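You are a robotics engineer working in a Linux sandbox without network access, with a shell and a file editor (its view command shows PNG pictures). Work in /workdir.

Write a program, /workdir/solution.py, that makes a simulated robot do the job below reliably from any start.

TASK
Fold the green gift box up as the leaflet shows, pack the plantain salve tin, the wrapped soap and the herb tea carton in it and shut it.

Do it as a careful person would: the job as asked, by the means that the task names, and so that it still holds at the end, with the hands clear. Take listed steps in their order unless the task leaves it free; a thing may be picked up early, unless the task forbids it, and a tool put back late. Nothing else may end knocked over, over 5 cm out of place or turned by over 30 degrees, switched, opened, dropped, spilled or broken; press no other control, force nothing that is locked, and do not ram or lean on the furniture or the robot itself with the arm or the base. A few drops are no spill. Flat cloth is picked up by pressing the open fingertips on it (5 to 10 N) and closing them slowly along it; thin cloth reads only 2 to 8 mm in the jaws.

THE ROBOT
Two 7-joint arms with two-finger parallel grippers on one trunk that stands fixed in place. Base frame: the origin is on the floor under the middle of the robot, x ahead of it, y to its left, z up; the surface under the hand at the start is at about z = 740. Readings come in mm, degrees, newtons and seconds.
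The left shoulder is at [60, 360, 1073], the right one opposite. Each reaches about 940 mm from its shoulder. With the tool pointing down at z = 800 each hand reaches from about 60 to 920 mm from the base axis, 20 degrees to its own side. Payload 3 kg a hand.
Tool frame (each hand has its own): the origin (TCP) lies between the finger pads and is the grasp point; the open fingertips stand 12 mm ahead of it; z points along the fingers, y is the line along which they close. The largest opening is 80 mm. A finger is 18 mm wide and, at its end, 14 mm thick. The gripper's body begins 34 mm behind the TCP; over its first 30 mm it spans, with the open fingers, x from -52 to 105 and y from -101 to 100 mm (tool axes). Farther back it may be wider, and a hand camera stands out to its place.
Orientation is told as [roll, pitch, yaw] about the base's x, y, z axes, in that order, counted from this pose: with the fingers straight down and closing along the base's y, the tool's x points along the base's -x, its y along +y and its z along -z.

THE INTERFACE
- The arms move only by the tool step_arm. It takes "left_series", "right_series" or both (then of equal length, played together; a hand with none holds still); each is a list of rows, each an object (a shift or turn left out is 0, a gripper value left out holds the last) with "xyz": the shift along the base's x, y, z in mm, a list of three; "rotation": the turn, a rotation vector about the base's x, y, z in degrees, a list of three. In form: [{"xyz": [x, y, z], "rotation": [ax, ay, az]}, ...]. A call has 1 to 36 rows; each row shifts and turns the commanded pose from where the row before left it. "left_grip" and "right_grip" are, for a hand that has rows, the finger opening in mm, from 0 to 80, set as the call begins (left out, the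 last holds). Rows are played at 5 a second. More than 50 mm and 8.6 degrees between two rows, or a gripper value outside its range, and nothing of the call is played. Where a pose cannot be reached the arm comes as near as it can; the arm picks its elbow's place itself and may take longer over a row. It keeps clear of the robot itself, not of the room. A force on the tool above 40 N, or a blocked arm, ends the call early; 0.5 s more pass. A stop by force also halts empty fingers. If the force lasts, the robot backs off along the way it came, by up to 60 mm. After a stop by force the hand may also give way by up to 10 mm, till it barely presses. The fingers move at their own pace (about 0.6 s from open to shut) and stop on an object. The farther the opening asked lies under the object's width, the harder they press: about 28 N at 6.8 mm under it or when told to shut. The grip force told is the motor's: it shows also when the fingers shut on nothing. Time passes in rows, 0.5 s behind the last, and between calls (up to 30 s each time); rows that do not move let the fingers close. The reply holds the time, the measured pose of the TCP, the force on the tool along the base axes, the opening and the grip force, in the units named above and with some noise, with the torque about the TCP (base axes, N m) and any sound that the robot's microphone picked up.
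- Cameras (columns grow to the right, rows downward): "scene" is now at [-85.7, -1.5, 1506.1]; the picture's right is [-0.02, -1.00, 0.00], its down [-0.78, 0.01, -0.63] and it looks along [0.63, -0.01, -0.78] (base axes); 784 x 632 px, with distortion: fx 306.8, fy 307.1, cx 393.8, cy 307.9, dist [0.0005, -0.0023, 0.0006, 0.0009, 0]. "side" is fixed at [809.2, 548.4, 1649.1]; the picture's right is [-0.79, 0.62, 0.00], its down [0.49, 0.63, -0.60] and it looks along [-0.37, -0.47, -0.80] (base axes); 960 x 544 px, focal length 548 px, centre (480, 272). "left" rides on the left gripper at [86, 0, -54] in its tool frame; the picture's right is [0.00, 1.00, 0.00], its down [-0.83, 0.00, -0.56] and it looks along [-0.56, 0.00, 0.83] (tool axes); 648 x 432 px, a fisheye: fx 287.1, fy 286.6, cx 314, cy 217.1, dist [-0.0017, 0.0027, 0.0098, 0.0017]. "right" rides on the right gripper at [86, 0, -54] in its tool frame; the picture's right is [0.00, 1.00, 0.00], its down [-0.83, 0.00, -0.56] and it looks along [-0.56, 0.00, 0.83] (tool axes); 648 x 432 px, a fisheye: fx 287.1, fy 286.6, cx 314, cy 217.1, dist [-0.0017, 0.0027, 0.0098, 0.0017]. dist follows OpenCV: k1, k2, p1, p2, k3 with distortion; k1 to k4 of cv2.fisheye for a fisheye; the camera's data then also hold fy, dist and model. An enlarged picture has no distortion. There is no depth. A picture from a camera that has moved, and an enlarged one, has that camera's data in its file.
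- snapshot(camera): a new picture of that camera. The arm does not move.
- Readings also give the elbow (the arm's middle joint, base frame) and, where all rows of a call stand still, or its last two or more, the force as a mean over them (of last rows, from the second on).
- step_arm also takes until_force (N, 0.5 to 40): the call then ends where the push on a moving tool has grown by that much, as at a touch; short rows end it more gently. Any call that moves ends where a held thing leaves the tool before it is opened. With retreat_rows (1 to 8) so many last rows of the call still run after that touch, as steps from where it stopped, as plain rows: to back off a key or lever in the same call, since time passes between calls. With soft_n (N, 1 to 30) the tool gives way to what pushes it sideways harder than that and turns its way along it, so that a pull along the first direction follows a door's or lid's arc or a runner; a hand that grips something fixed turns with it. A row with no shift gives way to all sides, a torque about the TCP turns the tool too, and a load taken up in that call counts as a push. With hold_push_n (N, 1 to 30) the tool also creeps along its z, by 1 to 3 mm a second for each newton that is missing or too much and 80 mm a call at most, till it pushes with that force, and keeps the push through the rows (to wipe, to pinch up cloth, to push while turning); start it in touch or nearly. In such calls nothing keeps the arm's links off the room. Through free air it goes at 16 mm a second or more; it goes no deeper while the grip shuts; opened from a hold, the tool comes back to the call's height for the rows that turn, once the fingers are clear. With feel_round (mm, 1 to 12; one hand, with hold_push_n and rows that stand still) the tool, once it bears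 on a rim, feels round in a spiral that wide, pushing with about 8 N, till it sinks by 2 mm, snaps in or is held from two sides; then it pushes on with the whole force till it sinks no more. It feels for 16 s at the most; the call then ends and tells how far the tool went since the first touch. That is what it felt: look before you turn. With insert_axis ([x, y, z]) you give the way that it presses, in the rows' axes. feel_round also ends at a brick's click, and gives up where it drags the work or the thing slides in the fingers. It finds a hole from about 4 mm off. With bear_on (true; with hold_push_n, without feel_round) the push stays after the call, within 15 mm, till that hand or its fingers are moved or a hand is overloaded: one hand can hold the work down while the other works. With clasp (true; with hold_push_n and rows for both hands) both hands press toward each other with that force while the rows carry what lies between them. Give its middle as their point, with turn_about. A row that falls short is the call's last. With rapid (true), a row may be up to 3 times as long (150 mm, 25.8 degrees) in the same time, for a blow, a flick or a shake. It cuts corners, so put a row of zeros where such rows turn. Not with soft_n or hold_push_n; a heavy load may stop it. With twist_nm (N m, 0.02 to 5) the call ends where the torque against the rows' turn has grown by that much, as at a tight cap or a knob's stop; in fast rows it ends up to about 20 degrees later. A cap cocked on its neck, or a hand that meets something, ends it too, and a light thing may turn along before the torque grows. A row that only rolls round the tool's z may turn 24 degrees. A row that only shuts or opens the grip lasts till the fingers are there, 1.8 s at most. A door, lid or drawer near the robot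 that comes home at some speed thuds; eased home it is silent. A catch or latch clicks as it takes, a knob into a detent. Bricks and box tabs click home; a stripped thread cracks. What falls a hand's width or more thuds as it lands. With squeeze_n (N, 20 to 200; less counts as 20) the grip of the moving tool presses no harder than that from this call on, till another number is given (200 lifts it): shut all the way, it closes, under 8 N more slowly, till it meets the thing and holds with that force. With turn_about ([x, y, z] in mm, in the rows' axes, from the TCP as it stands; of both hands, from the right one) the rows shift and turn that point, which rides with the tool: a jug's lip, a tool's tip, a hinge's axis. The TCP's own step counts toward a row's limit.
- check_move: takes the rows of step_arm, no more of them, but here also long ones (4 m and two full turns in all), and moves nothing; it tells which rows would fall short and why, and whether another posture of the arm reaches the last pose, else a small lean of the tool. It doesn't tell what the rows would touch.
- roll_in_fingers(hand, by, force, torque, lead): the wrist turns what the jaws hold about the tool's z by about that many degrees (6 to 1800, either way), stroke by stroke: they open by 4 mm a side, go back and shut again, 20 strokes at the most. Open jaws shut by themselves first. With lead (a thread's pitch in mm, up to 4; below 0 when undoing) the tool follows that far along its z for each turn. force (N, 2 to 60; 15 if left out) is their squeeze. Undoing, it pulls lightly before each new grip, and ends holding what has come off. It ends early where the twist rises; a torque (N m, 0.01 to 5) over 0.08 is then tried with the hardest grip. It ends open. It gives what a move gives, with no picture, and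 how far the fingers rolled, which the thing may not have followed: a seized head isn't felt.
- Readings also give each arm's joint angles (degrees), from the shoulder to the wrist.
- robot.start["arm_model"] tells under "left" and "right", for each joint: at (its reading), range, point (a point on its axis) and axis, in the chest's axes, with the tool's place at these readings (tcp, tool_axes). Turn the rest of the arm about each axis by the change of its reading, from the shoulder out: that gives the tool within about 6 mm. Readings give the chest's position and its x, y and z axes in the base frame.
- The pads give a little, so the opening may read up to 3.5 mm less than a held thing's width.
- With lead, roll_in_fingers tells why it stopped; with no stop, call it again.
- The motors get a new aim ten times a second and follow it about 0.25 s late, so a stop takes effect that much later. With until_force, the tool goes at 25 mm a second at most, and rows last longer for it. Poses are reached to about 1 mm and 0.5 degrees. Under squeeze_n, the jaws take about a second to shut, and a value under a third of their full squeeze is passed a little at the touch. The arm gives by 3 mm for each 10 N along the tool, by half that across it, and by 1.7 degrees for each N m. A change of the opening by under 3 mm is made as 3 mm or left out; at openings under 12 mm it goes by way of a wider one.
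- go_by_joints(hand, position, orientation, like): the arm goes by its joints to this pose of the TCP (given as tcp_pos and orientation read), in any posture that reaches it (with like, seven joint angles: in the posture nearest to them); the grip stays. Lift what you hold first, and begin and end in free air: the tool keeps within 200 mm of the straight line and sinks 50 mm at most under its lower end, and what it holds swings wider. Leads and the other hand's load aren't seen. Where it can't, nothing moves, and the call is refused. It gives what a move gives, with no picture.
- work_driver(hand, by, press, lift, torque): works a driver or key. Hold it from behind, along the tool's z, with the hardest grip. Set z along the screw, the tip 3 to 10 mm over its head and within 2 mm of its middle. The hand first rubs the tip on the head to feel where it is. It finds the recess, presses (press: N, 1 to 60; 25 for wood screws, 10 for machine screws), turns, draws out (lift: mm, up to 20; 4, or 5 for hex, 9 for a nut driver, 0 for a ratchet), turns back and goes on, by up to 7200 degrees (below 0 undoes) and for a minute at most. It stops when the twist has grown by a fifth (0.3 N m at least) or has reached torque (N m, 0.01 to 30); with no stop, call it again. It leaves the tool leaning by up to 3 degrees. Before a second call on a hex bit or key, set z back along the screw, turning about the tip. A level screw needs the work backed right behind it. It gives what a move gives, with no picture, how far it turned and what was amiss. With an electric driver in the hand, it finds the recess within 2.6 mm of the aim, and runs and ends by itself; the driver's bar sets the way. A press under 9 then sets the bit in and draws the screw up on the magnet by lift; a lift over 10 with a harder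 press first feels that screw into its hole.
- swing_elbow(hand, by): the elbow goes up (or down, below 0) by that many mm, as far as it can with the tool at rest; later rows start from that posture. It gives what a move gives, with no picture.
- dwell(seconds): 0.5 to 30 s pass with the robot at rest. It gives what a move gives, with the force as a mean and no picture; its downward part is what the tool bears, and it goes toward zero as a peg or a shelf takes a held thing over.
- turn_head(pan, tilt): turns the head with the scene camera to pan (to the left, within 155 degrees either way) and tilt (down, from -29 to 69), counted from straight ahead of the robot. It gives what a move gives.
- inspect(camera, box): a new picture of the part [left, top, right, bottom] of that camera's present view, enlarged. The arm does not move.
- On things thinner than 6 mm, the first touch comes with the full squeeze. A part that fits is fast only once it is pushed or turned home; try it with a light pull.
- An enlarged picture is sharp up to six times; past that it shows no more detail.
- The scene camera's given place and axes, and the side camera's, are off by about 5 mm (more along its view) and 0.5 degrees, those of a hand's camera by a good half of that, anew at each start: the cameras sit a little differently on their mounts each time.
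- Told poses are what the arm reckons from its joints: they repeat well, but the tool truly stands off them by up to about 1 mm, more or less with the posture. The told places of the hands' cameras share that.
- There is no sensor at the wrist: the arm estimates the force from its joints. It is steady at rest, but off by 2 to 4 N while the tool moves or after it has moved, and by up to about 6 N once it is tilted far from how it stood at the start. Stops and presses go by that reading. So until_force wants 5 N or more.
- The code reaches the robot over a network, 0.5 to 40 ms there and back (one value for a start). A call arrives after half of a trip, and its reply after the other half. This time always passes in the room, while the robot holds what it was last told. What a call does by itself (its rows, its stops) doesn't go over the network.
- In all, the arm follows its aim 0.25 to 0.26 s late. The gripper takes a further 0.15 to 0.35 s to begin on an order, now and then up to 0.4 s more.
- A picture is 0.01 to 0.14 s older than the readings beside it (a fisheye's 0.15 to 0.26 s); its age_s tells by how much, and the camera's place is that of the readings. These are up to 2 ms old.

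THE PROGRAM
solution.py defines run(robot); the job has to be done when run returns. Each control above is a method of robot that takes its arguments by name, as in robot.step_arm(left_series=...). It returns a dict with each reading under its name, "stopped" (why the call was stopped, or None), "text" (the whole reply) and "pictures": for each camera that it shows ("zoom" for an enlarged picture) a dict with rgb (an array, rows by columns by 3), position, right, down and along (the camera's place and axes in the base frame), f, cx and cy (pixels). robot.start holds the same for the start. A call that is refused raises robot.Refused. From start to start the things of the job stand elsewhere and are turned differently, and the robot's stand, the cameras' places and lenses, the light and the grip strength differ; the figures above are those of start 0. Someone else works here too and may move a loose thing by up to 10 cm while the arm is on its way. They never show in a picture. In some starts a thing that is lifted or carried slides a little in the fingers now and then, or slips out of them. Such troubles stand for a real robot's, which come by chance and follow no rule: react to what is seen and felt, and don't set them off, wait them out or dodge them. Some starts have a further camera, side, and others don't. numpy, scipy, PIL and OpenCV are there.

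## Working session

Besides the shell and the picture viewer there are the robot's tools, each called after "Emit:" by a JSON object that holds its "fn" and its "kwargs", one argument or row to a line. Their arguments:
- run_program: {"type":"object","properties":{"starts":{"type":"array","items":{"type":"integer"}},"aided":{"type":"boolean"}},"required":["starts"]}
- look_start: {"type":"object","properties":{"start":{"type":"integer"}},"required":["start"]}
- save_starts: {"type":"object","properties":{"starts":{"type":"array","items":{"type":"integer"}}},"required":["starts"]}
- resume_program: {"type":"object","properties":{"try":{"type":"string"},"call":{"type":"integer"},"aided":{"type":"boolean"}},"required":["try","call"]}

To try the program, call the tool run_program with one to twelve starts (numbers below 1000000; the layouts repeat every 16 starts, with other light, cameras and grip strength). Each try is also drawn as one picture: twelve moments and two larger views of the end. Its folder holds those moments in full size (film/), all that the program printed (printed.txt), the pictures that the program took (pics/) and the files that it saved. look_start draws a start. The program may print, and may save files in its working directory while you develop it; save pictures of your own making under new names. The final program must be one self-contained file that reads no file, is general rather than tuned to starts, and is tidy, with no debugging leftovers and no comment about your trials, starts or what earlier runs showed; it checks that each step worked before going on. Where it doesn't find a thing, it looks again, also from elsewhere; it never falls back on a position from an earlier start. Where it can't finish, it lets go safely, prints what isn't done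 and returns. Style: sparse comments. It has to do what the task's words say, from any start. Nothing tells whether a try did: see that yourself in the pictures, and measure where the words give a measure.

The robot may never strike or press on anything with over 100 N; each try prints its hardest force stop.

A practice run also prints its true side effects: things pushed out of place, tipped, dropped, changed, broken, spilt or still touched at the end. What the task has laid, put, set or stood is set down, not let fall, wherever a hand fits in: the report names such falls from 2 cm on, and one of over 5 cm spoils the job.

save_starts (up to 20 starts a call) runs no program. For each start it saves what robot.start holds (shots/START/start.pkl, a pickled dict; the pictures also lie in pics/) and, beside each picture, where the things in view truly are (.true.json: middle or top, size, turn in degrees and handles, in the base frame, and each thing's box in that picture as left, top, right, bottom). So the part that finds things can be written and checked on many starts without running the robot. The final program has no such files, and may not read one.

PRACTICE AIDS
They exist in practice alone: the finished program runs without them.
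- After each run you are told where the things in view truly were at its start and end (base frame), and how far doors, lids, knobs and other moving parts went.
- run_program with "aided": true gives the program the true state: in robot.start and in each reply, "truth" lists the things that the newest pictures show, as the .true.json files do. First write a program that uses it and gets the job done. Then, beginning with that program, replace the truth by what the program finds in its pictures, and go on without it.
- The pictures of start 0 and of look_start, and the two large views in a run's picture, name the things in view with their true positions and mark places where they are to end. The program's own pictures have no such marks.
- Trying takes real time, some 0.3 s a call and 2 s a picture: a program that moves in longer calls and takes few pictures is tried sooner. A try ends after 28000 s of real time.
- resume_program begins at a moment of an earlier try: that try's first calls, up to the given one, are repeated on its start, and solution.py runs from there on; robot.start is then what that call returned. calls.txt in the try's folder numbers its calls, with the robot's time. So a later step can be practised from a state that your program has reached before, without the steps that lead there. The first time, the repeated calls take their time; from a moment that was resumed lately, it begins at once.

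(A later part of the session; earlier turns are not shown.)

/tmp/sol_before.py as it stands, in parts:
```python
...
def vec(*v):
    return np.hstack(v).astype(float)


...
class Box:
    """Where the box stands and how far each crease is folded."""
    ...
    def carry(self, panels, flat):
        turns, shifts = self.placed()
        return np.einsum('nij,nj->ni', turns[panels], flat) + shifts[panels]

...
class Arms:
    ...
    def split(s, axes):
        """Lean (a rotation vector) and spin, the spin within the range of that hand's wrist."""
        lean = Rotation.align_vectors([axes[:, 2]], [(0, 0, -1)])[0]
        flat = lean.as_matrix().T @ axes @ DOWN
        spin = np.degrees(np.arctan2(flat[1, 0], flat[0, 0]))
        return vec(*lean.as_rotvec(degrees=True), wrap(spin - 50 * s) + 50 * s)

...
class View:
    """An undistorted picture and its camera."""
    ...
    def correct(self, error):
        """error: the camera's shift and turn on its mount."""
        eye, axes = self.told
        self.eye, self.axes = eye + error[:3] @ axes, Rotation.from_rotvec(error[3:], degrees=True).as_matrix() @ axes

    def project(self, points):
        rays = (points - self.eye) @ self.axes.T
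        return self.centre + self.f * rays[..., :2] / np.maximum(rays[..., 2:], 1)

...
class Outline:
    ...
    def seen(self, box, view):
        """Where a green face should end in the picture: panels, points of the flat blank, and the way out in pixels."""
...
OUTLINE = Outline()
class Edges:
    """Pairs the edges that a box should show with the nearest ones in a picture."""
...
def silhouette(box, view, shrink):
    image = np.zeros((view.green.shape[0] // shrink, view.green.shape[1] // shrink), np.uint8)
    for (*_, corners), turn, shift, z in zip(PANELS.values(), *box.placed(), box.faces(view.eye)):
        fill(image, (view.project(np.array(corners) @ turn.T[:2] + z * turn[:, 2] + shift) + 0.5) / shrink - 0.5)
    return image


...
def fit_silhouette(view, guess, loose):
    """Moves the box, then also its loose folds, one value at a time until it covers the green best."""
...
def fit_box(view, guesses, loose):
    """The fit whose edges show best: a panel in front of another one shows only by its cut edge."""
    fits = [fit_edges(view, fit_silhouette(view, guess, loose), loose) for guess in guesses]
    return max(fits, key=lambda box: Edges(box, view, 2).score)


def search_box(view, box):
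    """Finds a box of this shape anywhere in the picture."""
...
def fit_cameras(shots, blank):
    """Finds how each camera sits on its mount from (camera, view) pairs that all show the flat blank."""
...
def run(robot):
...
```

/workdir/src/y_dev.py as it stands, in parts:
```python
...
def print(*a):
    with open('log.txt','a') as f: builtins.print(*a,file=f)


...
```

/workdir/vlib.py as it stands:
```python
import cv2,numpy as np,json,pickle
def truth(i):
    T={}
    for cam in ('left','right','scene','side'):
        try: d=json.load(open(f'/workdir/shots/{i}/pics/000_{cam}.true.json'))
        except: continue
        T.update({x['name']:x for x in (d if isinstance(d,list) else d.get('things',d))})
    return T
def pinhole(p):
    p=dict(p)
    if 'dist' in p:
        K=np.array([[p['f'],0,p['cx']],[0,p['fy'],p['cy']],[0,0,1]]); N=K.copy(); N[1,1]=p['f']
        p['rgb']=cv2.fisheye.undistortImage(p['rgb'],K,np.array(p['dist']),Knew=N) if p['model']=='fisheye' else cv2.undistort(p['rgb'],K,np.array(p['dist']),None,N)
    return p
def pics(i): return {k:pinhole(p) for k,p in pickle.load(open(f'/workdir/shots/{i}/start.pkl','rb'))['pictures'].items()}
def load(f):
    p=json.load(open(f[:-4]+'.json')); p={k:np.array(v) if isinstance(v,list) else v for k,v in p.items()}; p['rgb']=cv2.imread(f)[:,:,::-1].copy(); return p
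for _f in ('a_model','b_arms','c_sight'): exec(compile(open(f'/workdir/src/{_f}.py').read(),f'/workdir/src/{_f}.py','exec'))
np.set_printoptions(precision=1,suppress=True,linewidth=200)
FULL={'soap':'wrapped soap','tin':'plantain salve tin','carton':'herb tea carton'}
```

View /tmp/g88.png

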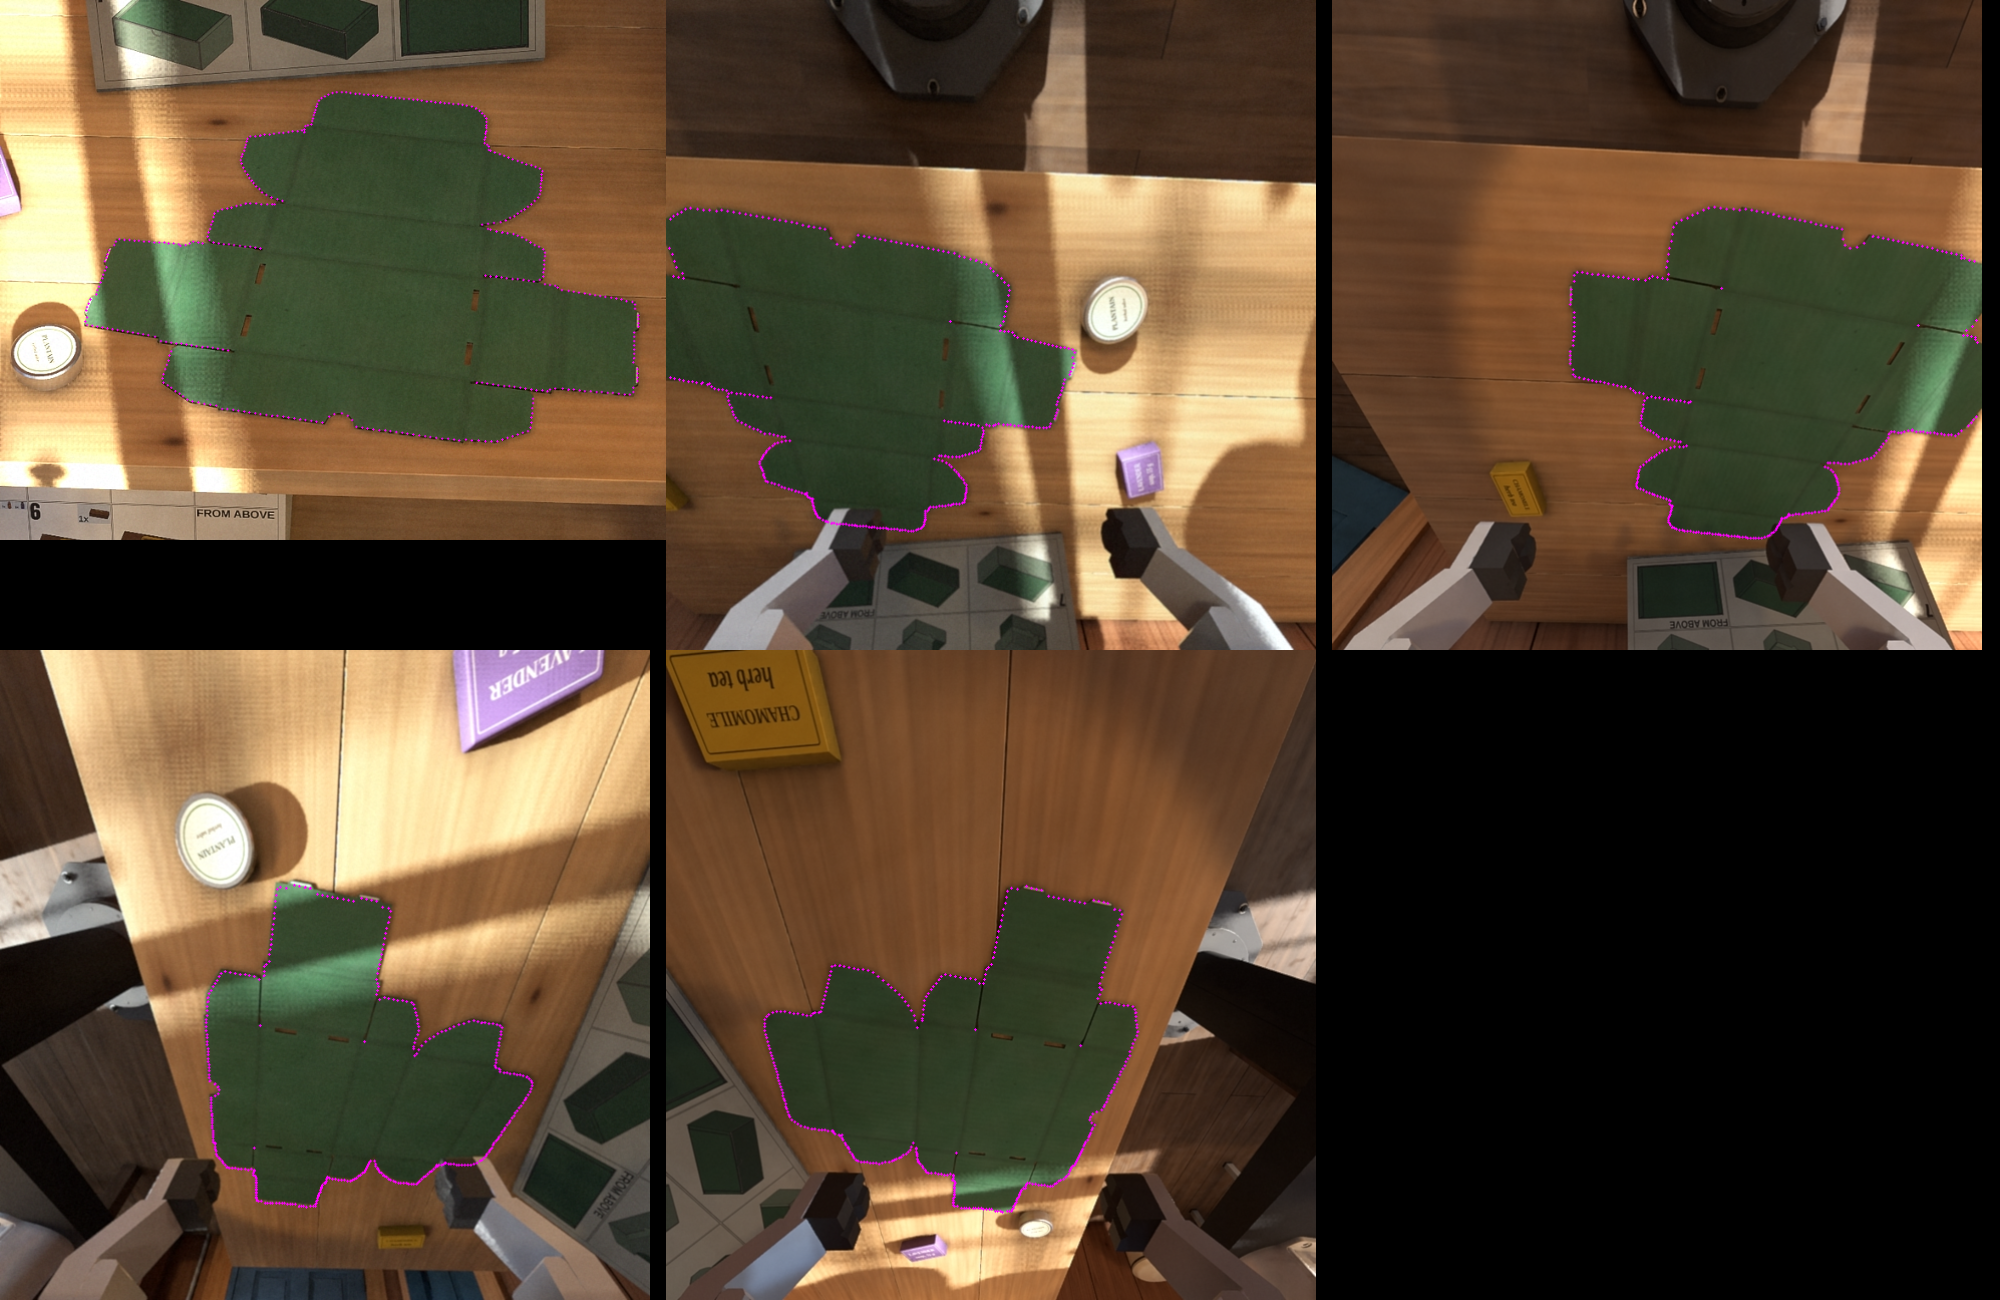

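```bash
cd /workdir && cat > t88c.py <<'E'
from vlib import *
import glob,sys
from multiprocessing import Pool
np.set_printoptions(legacy='1.25')
def go(run):
    cv2.setNumThreads(1)
    fs=sorted(glob.glob(f'{run}/pics/*_zoom.png'),key=lambda f:int(f.split('/')[-1].split('_')[0]))[:6]
    P=[load(f) for f in fs]
    V=[View(p,np.zeros(6)) for p in P]
    blank=fit_silhouette(V[0],search_box(V[0],Box(600,0,-90)),[])
    shots=list(zip(['scene','left','right','left','right'],V[1:6]))
    try: b,err=fit_cameras(shots,blank)
    except Trouble as t: b=fit_box(V[1],[blank],[])
    out=[]
    for v,p in zip(V[1:],P[1:]):
        rgb = cv2.GaussianBlur(np.float32(p['rgb']), (0, 0), 0.7); logs=np.log(rgb+4); t=logs[...,::2]-logs[...,1:2]
        m=silhouette(b,v,1)>0
        g0=v.green.copy(); sh=[]
        for d in (0,0.05,0.1):
            v.green=g0+d; sh.append(Edges(b,v,2.5).share)
        out.append('c%+.2f m%.2f s%.2f/%.2f/%.2f'%((t-v.tint)[0,0,0],np.median(g0[m]),*sh))
    return run[-7:]+' | '+' | '.join(out)
if __name__=='__main__':
    runs=sorted(glob.glob('runs/095_*')+glob.glob('runs/094_*')+glob.glob('runs/088_*')+glob.glob('runs/086_*'))
    with Pool(4) as p:
        for l in p.imap(go,runs): print(l)
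E
nproc; OMP_NUM_THREADS=1 timeout 560 python3 t88c.py
```

```text
2
start51 | c+0.05 m0.18 s1.00/1.00/1.00 | c+0.03 m0.15 s0.92/0.94/0.95 | c+0.10 m0.21 s0.86/0.86/0.85 | c+0.03 m0.15 s0.86/0.86/0.87 | c+0.11 m0.21 s0.88/0.88/0.86
start53 | c+0.03 m0.20 s0.94/0.92/0.91 | c+0.02 m0.18 s0.88/0.89/0.88 | c+0.07 m0.21 s0.99/0.99/0.99 | c+0.03 m0.19 s0.93/0.97/0.95 | c+0.09 m0.22 s0.96/0.96/0.95
start54 | c-0.05 m0.20 s0.94/0.91/0.89 | c-0.06 m0.17 s1.00/0.99/0.98 | c-0.07 m0.21 s0.88/0.87/0.87 | c-0.07 m0.18 s0.95/0.95/0.95 | c-0.08 m0.21 s0.95/0.94/0.94
start55 | c-0.00 m0.22 s0.93/0.92/0.92 | c+0.03 m0.20 s0.90/0.90/0.92 | c-0.00 m0.22 s0.88/0.87/0.86 | c+0.04 m0.21 s0.86/0.87/0.87 | c+0.01 m0.23 s0.88/0.88/0.88
start56 | c-0.04 m0.23 s0.91/0.90/0.90 | c-0.00 m0.22 s0.89/0.88/0.87 | c-0.03 m0.24 s0.95/0.94/0.93 | c-0.01 m0.22 s0.97/0.99/0.99 | c-0.03 m0.25 s0.97/0.99/0.98
start57 | c+0.13 m0.21 s0.99/0.99/0.99 | c-0.03 m0.18 s0.91/0.92/0.92 | c+0.08 m0.21 s0.98/0.98/0.97 | c-0.03 m0.19 s0.96/0.96/0.95 | c+0.06 m0.20 s0.89/0.89/0.89
start59 | c+0.11 m0.21 s0.88/0.87/0.84 | c+0.03 m0.18 s0.87/0.87/0.87 | c+0.06 m0.23 s0.97/0.97/0.96 | c+0.04 m0.20 s0.82/0.86/0.85 | c+0.06 m0.21 s0.94/0.94/0.90
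start60 | c+0.00 m0.24 s0.89/0.88/0.88 | c+0.00 m0.22 s0.88/0.87/0.86 | c+0.04 m0.21 s0.84/0.85/0.85 | c+0.01 m0.23 s0.90/0.90/0.90 | c+0.05 m0.23 s0.91/0.91/0.90
start61 | c+0.03 m0.22 s0.95/0.95/0.94 | c+0.02 m0.20 s0.99/0.99/0.98 | c+0.06 m0.24 s0.91/0.91/0.91 | c+0.02 m0.20 s0.93/0.93/0.92 | c+0.07 m0.25 s0.92/0.92/0.92
start62 | c+0.08 m0.23 s0.92/0.91/0.90 | c+0.04 m0.17 s0.91/0.89/0.89 | c+0.09 m0.23 s0.99/0.99/0.98 | c+0.05 m0.18 s0.97/0.97/0.95 | c+0.07 m0.22 s0.94/0.96/0.95
start63 | c+0.07 m0.19 s0.94/0.92/0.91 | c+0.02 m0.17 s0.86/0.86/0.85 | c+0.06 m0.22 s0.87/0.87/0.86 | c+0.01 m0.17 s0.99/0.99/0.99 | c+0.05 m0.22 s0.99/0.98/0.98
start64 | c+0.10 m0.22 s0.98/0.97/0.94 | c+0.04 m0.19 s0.94/0.94/0.93 | c+0.04 m0.22 s0.98/0.97/0.96 | c+0.05 m0.20 s0.91/0.92/0.92 | c+0.05 m0.24 s0.86/0.86/0.86
start65 | c-0.07 m0.18 s0.93/0.91/0.90 | c-0.11 m0.19 s0.88/0.88/0.87 | c-0.02 m0.17 s1.00/0.99/0.98 | c-0.11 m0.19 s0.92/0.93/0.92 | c-0.04 m0.16 s0.95/0.96/0.96
start66 | c-0.11 m0.21 s0.93/0.92/0.91 | c-0.05 m0.22 s0.97/0.98/0.98 | c-0.05 m0.18 s0.87/0.89/0.89 | c-0.10 m0.19 s0.91/0.93/0.94 | c-0.06 m0.16 s0.97/0.97/0.97
start67 | c-0.02 m0.24 s1.00/1.00/1.00 | c+0.02 m0.25 s0.94/0.94/0.93 | c-0.06 m0.20 s0.87/0.87/0.86 | c+0.01 m0.25 s0.89/0.91/0.92 | c-0.05 m0.21 s0.88/0.87/0.86
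start68 | c-0.00 m0.20 s1.00/1.00/1.00 | c+0.01 m0.17 s0.94/0.95/0.94 | c+0.04 m0.20 s0.91/0.91/0.91 | c+0.01 m0.17 s0.91/0.91/0.91 | c+0.02 m0.18 s0.88/0.87/0.87
start69 | c+0.05 m0.23 s0.92/0.91/0.90 | c+0.06 m0.20 s0.89/0.89/0.89 | c+0.00 m0.17 s0.91/0.98/0.97 | c+0.06 m0.20 s0.96/0.97/0.97 | c+0.02 m0.20 s0.96/0.96/0.96
start70 | c+0.07 m0.22 s0.94/0.91/0.90 | c+0.05 m0.21 s1.00/1.00/0.98 | c+0.02 m0.18 s0.89/0.89/0.88 | c+0.04 m0.20 s0.93/0.93/0.93 | c+0.02 m0.18 s0.96/0.96/0.94
start71 | c+0.09 m0.21 s0.94/0.92/0.92 | c-0.03 m0.16 s0.90/0.91/0.91 | c+0.03 m0.21 s0.86/0.87/0.86 | c-0.04 m0.16 s0.92/0.92/0.92 | c+0.03 m0.21 s0.89/0.89/0.87
start72 | c+0.07 m0.22 s0.92/0.91/0.91 | c+0.07 m0.21 s0.88/0.88/0.87 | c+0.09 m0.24 s0.94/0.94/0.93 | c+0.06 m0.21 s0.96/0.98/0.98 | c+0.10 m0.25 s0.94/0.95/0.95
start73 | c+0.01 m0.21 s1.00/0.99/0.99 | c+0.01 m0.20 s0.94/0.94/0.92 | c+0.09 m0.24 s1.00/0.99/0.99 | c+0.01 m0.20 s0.92/0.93/0.93 | c+0.06 m0.23 s0.90/0.90/0.90
start74 | c+0.02 m0.21 s1.00/1.00/1.00 | c-0.04 m0.22 s0.96/0.95/0.95 | c-0.06 m0.19 s0.90/0.88/0.87 | c-0.04 m0.22 s0.86/0.90/0.92 | c-0.07 m0.18 s0.88/0.88/0.87
start51 | c+0.05 m0.18 s1.00/1.00/1.00 | c+0.03 m0.15 s0.92/0.94/0.94 | c+0.11 m0.21 s0.85/0.85/0.83 | c+0.03 m0.15 s0.86/0.86/0.87 | c+0.10 m0.20 s0.88/0.87/0.86
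start71 | c+0.09 m0.21 s0.94/0.93/0.92 | c-0.03 m0.17 s0.90/0.90/0.91 | c+0.03 m0.21 s0.87/0.86/0.86 | c-0.04 m0.16 s0.90/0.91/0.92 | c+0.03 m0.21 s0.89/0.89/0.87
start75 | c+0.04 m0.18 s0.89/0.89/0.88 | c+0.03 m0.18 s0.89/0.88/0.88 | c+0.03 m0.20 s0.97/0.98/0.99 | c+0.01 m0.18 s0.84/0.90/0.90 | c+0.07 m0.22 s0.95/0.94/0.92
start76 | c+0.10 m0.20 s0.90/0.88/0.88 | c+0.08 m0.17 s0.89/0.87/0.86 | c+0.07 m0.21 s0.86/0.86/0.86 | c+0.08 m0.19 s0.92/0.91/0.91 | c+0.06 m0.20 s0.91/0.91/0.91
start77 | c+0.01 m0.18 s0.96/0.95/0.95 | c-0.03 m0.18 s0.98/0.98/0.98 | c-0.00 m0.17 s0.89/0.88/0.88 | c-0.03 m0.19 s0.93/0.93/0.92 | c+0.01 m0.19 s0.93/0.93/0.93
start78 | c+0.01 m0.22 s0.93/0.91/0.90 | c-0.02 m0.20 s0.90/0.90/0.90 | c+0.02 m0.23 s0.99/0.99/0.98 | c-0.01 m0.22 s0.97/0.97/0.96 | c-0.00 m0.22 s0.94/0.96/0.95
start79 | c+0.04 m0.19 s0.92/0.91/0.91 | c+0.07 m0.19 s0.88/0.89/0.88 | c+0.04 m0.23 s0.87/0.88/0.87 | c+0.05 m0.17 s0.99/1.00/0.99 | c+0.04 m0.22 s0.99/0.98/0.98
start80 | c-0.03 m0.20 s0.97/0.96/0.95 | c+0.12 m0.22 s0.93/0.93/0.93 | c-0.04 m0.18 s0.99/0.99/0.99 | c+0.13 m0.22 s0.86/0.90/0.91 | c-0.05 m0.17 s0.87/0.87/0.87
start81 | c+0.04 m0.24 s0.90/0.90/0.89 | c+0.03 m0.21 s0.86/0.87/0.87 | c-0.08 m0.16 s0.89/0.96/0.95 | c+0.08 m0.25 s0.94/0.94/0.95 | c+0.03 m0.25 s0.93/0.93/0.91
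start82 | c+0.07 m0.19 s0.91/0.90/0.89 | c+0.01 m0.16 s0.99/0.99/0.99 | c+0.16 m0.19 s0.90/0.88/0.88 | c+0.02 m0.18 s0.96/0.96/0.95 | c+0.15 m0.18 s0.95/0.97/0.95
start83 | c-0.04 m0.22 s1.00/1.00/1.00 | c+0.00 m0.19 s0.96/0.96/0.95 | c+0.04 m0.22 s0.83/0.84/0.83 | c+0.00 m0.19 s0.91/0.93/0.93 | c+0.04 m0.21 s0.85/0.85/0.84
start84 | c-0.05 m0.17 s1.00/1.00/1.00 | c+0.04 m0.24 s0.95/0.96/0.93 | c-0.08 m0.18 s0.93/0.92/0.91 | c-0.04 m0.19 s0.84/0.87/0.90 | c-0.10 m0.15 s0.87/0.89/0.87
start85 | c-0.03 m0.20 s0.92/0.91/0.90 | c-0.00 m0.20 s0.91/0.92/0.90 | c-0.09 m0.15 s0.94/0.96/0.96 | c+0.01 m0.22 s0.97/0.98/0.95 | c-0.06 m0.18 s0.95/0.95/0.96
start86 | c+0.05 m0.17 s0.94/0.91/0.90 | c+0.00 m0.14 s0.98/0.99/0.98 | c+0.04 m0.19 s0.90/0.89/0.89 | c+0.00 m0.15 s0.95/0.95/0.94 | c+0.03 m0.18 s0.98/0.97/0.97
start87 | c+0.10 m0.22 s0.92/0.91/0.91 | c+0.10 m0.20 s0.89/0.90/0.90 | c+0.12 m0.21 s0.87/0.86/0.86 | c+0.11 m0.21 s0.91/0.91/0.91 | c+0.14 m0.23 s0.89/0.88/0.88
start88 | c+0.06 m0.21 s0.93/0.91/0.89 | c-0.05 m0.14 s0.83/0.85/0.86 | c+0.09 m0.22 s0.95/0.94/0.93 | c-0.10 m0.09 s0.51/0.57/0.60 | c+0.09 m0.23 s0.98/0.98/0.96
start89 | c+0.07 m0.21 s0.99/0.98/0.97 | c+0.07 m0.20 s0.91/0.92/0.90 | c+0.11 m0.24 s0.97/0.97/0.95 | c+0.08 m0.21 s0.96/0.95/0.94 | c+0.08 m0.22 s0.89/0.89/0.90
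start90 | c+0.08 m0.20 s1.00/1.00/1.00 | c+0.05 m0.20 s0.96/0.96/0.96 | c+0.02 m0.19 s0.89/0.90/0.88 | c+0.05 m0.19 s0.85/0.88/0.88 | c+0.02 m0.18 s0.89/0.88/0.87
start91 | c-0.02 m0.20 s0.91/0.89/0.88 | c+0.01 m0.20 s0.87/0.87/0.87 | c+0.03 m0.21 s0.96/0.97/0.98 | c-0.01 m0.19 s0.89/0.89/0.87 | c+0.02 m0.20 s0.93/0.92/0.91
start92 | c-0.01 m0.23 s0.88/0.88/0.88 | c+0.05 m0.23 s0.87/0.86/0.85 | c+0.04 m0.25 s0.86/0.86/0.86 | c+0.04 m0.23 s0.90/0.91/0.91 | c+0.03 m0.24 s0.91/0.90/0.90
start93 | c-0.03 m0.24 s0.94/0.94/0.94 | c+0.03 m0.24 s0.97/0.97/0.97 | c-0.11 m0.19 s0.90/0.90/0.89 | c+0.01 m0.26 s0.88/0.88/0.88 | c-0.12 m0.19 s0.93/0.91/0.91
start94 | c+0.06 m0.22 s0.94/0.91/0.91 | c+0.03 m0.20 s0.89/0.89/0.88 | c+0.09 m0.22 s0.99/0.99/0.97 | c+0.04 m0.22 s0.94/0.94/0.96 | c+0.09 m0.21 s0.94/0.95/0.95
start95 | c+0.07 m0.21 s0.92/0.91/0.90 | c+0.02 m0.20 s0.85/0.87/0.86 | c+0.07 m0.22 s0.83/0.85/0.86 | c+0.02 m0.20 s0.96/0.98/0.98 | c+0.07 m0.22 s0.94/0.95/0.97
start96 | c+0.02 m0.21 s0.96/0.96/0.94 | c-0.00 m0.17 s0.93/0.93/0.92 | c-0.04 m0.19 s1.00/1.00/0.99 | c+0.00 m0.17 s0.88/0.90/0.91 | c-0.01 m0.23 s0.89/0.89/0.89
```

```bash
cd /workdir && cat > t88d.py <<'E'
from vlib import *
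import glob,sys
np.set_printoptions(legacy='1.25')
def go(run,first,reaches,k0=0):
    fs=sorted(glob.glob(f'/workdir/runs/{run}/pics/*_zoom.png'),key=lambda f:int(f.split('/')[-1].split('_')[0]))[k0:k0+6]
    P=[load(f) for f in fs]
    V=[View(p,np.zeros(6)) for p in P]
    blank=fit_silhouette(V[0],search_box(V[0],Box(600,0,-90)),[])
    shots=list(zip(['scene','left','right','left','right'],V[1:6]))
    cameras = sorted({camera for camera, _ in shots})
    spread = np.concatenate([vec(5, 5, 8, 0.5, 0.5, 0.5) * (1 if camera == 'scene' else 0.55) for camera in cameras])
    edges = [Edges(fit_box(view, [blank], []), view, first) for _, view in shots]
    def misfit(v):
        errors = dict(zip(cameras, v[3:].reshape(-1, 6)))
        for camera, view in shots:
            view.correct(errors[camera])
        gaps = np.concatenate([e.gaps(Box(*v[:3])) for e in edges])
        return np.r_[gaps / (1 + gaps ** 2) ** 0.25, 3 * v[3:] / spread]
    values = np.r_[blank.values([]), 0 * spread]
    print(run,[round(e.share,2) for e in edges],[p.get('age_s') for p in P])
    for r in reaches:
        values = least_squares(misfit, values, max_nfev=15).x
        misfit(values)
        edges = [Edges(Box(*values[:3]), view, r) for _, view in shots]
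        print('   ',r,values[:3],[float(round(e.share,2)) for e in edges],[float(round(e.gaps(Box(*values[:3])).mean(),2)) for e in edges],[float(round(e.gaps(Box(*values[:3])).std(),2)) for e in edges])
    print('   ',values[3:].reshape(-1,6).round(2).tolist())
    b=Box(*values[:3]); v=V[4]
    im=cv2.resize(P[4]['rgb'],None,fx=3,fy=3,interpolation=cv2.INTER_CUBIC)
    g=cv2.resize(v.green,None,fx=3,fy=3)>0
    im[g&~(cv2.erode(np.uint8(g),np.ones((3,3)))>0)]=(0,255,255)
    panel,flat,_=OUTLINE.seen(b,v)
    for q in v.project(b.carry(panel,flat)): cv2.circle(im,tuple(np.int32((q*3+1)*16)),20,(255,0,255),-1,shift=4)
    return im[660:1700,580:1620]
a=go('095_start88',5,(2.5,2.5))
b=go('095_start88',5,(12,8,5,2.5,2.5))
go('095_start88',5,(12,8,5,2.5,2.5),6)
go('095_start89',5,(12,8,5,2.5,2.5))
cv2.imwrite('/tmp/g88.png',np.hstack([a,b])[:,:,::-1])
E
python3 t88d.py
```

```text
095_start88 [0.9, 0.78, 0.94, 0.54, 0.98] [0.05, 0.041, 0.199, 0.204, 0.197, 0.179]
    2.5 [576.6 -23.5 260.5] [0.93, 0.83, 0.95, 0.5, 0.99] [0.02, 0.13, -0.03, 0.11, 0.1] [0.44, 0.73, 0.62, 1.0, 0.61]
    2.5 [576.5 -23.4 260.5] [0.93, 0.83, 0.95, 0.51, 0.98] [0.04, 0.06, -0.04, 0.1, 0.07] [0.44, 0.7, 0.63, 0.98, 0.61]
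    [[0.44, 1.11, -4.32, 0.16, 0.16, -0.16], [0.75, -1.63, 3.36, -0.14, 0.18, 0.09], [0.59, -5.29, -3.88, -0.38, 0.04, -0.19]]
095_start88 [0.9, 0.78, 0.94, 0.54, 0.98] [0.05, 0.041, 0.199, 0.204, 0.197, 0.179]
    12 [576.6 -23.5 260.5] [0.93, 0.89, 0.97, 0.97, 0.99] [-0.01, 0.3, -0.0, 2.26, 0.11] [0.64, 1.02, 0.88, 2.75, 0.69]
    8 [576.9 -23.2 260.4] [0.93, 0.89, 0.97, 0.97, 0.99] [0.01, -0.23, -0.04, 0.96, 0.06] [0.64, 1.37, 0.93, 1.51, 0.73]
    5 [576.9 -23.2 260.4] [0.93, 0.89, 0.96, 0.94, 0.99] [0.03, -0.24, -0.07, 0.82, 0.05] [0.5, 1.31, 0.85, 1.3, 0.68]
    2.5 [576.8 -23.2 260.4] [0.93, 0.8, 0.94, 0.67, 0.99] [0.04, -0.44, -0.07, 0.27, 0.03] [0.44, 0.9, 0.66, 0.97, 0.64]
    2.5 [576.6 -23.3 260.5] [0.93, 0.81, 0.95, 0.57, 0.99] [0.04, -0.15, -0.05, 0.05, 0.05] [0.44, 0.77, 0.65, 0.9, 0.63]
    [[-0.8, 0.54, -5.25, 0.34, -0.05, -0.27], [0.83, -1.6, 3.36, -0.14, 0.2, 0.07], [0.41, -5.31, -3.83, -0.38, 0.03, -0.22]]
095_start88 [0.89, 0.81, 0.95, 0.54, 0.97] [0.02, 0.041, 0.209, 0.181, 0.207, 0.189]
    12 [576.6 -23.6 260.4] [0.93, 0.9, 0.97, 0.98, 0.99] [0.01, 0.3, 0.05, 2.34, 0.05] [0.63, 1.01, 0.86, 2.77, 0.7]
    8 [576.9 -23.3 260.3] [0.93, 0.9, 0.97, 0.98, 0.99] [0.01, -0.24, 0.0, 0.98, 0.0] [0.63, 1.42, 0.91, 1.48, 0.71]
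    5 [576.9 -23.3 260.3] [0.93, 0.89, 0.96, 0.95, 0.99] [0.03, -0.24, -0.03, 0.87, -0.01] [0.5, 1.35, 0.82, 1.31, 0.68]
    2.5 [576.9 -23.3 260.3] [0.92, 0.8, 0.94, 0.66, 0.99] [0.04, -0.45, -0.03, 0.27, -0.01] [0.44, 0.91, 0.64, 0.96, 0.63]
    2.5 [576.6 -23.3 260.4] [0.92, 0.82, 0.95, 0.56, 0.98] [0.04, -0.1, -0.01, 0.06, -0.01] [0.44, 0.76, 0.66, 0.93, 0.62]
    [[-0.79, 0.66, -4.78, 0.31, -0.05, -0.29], [0.6, -1.49, 3.51, -0.14, 0.16, 0.01], [0.2, -5.29, -3.86, -0.39, 0.02, -0.25]]
095_start89 [0.98, 0.86, 0.8, 0.94, 0.67] [0.041, 0.043, 0.208, 0.192, 0.224, 0.185]
    12 [598.3 169.6 222.9] [0.99, 0.95, 0.98, 0.98, 0.9] [0.0, 0.5, -0.15, 0.03, -0.4] [0.51, 1.66, 1.06, 0.92, 0.73]
    8 [598.3 169.5 222.9] [0.99, 0.93, 0.97, 0.98, 0.9] [-0.0, 0.28, 0.06, 0.0, -0.08] [0.5, 0.89, 0.59, 0.93, 0.6]
    5 [598.3 169.5 222.9] [0.99, 0.92, 0.97, 0.97, 0.9] [-0.0, 0.23, 0.06, -0.03, -0.08] [0.5, 0.66, 0.59, 0.81, 0.6]
    2.5 [598.3 169.5 222.9] [0.99, 0.91, 0.97, 0.96, 0.89] [0.02, 0.23, 0.07, -0.05, -0.05] [0.44, 0.65, 0.56, 0.77, 0.49]
    2.5 [598.3 169.5 222.9] [0.99, 0.91, 0.97, 0.96, 0.89] [0.01, 0.23, 0.07, -0.05, -0.06] [0.44, 0.65, 0.56, 0.77, 0.48]
    [[2.03, -0.07, -4.66, 0.06, 0.04, 0.02], [-1.3, -0.29, 9.9, 0.27, -0.12, 0.06], [2.3, 2.88, 0.02, 0.3, 0.2, 0.53]]
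```

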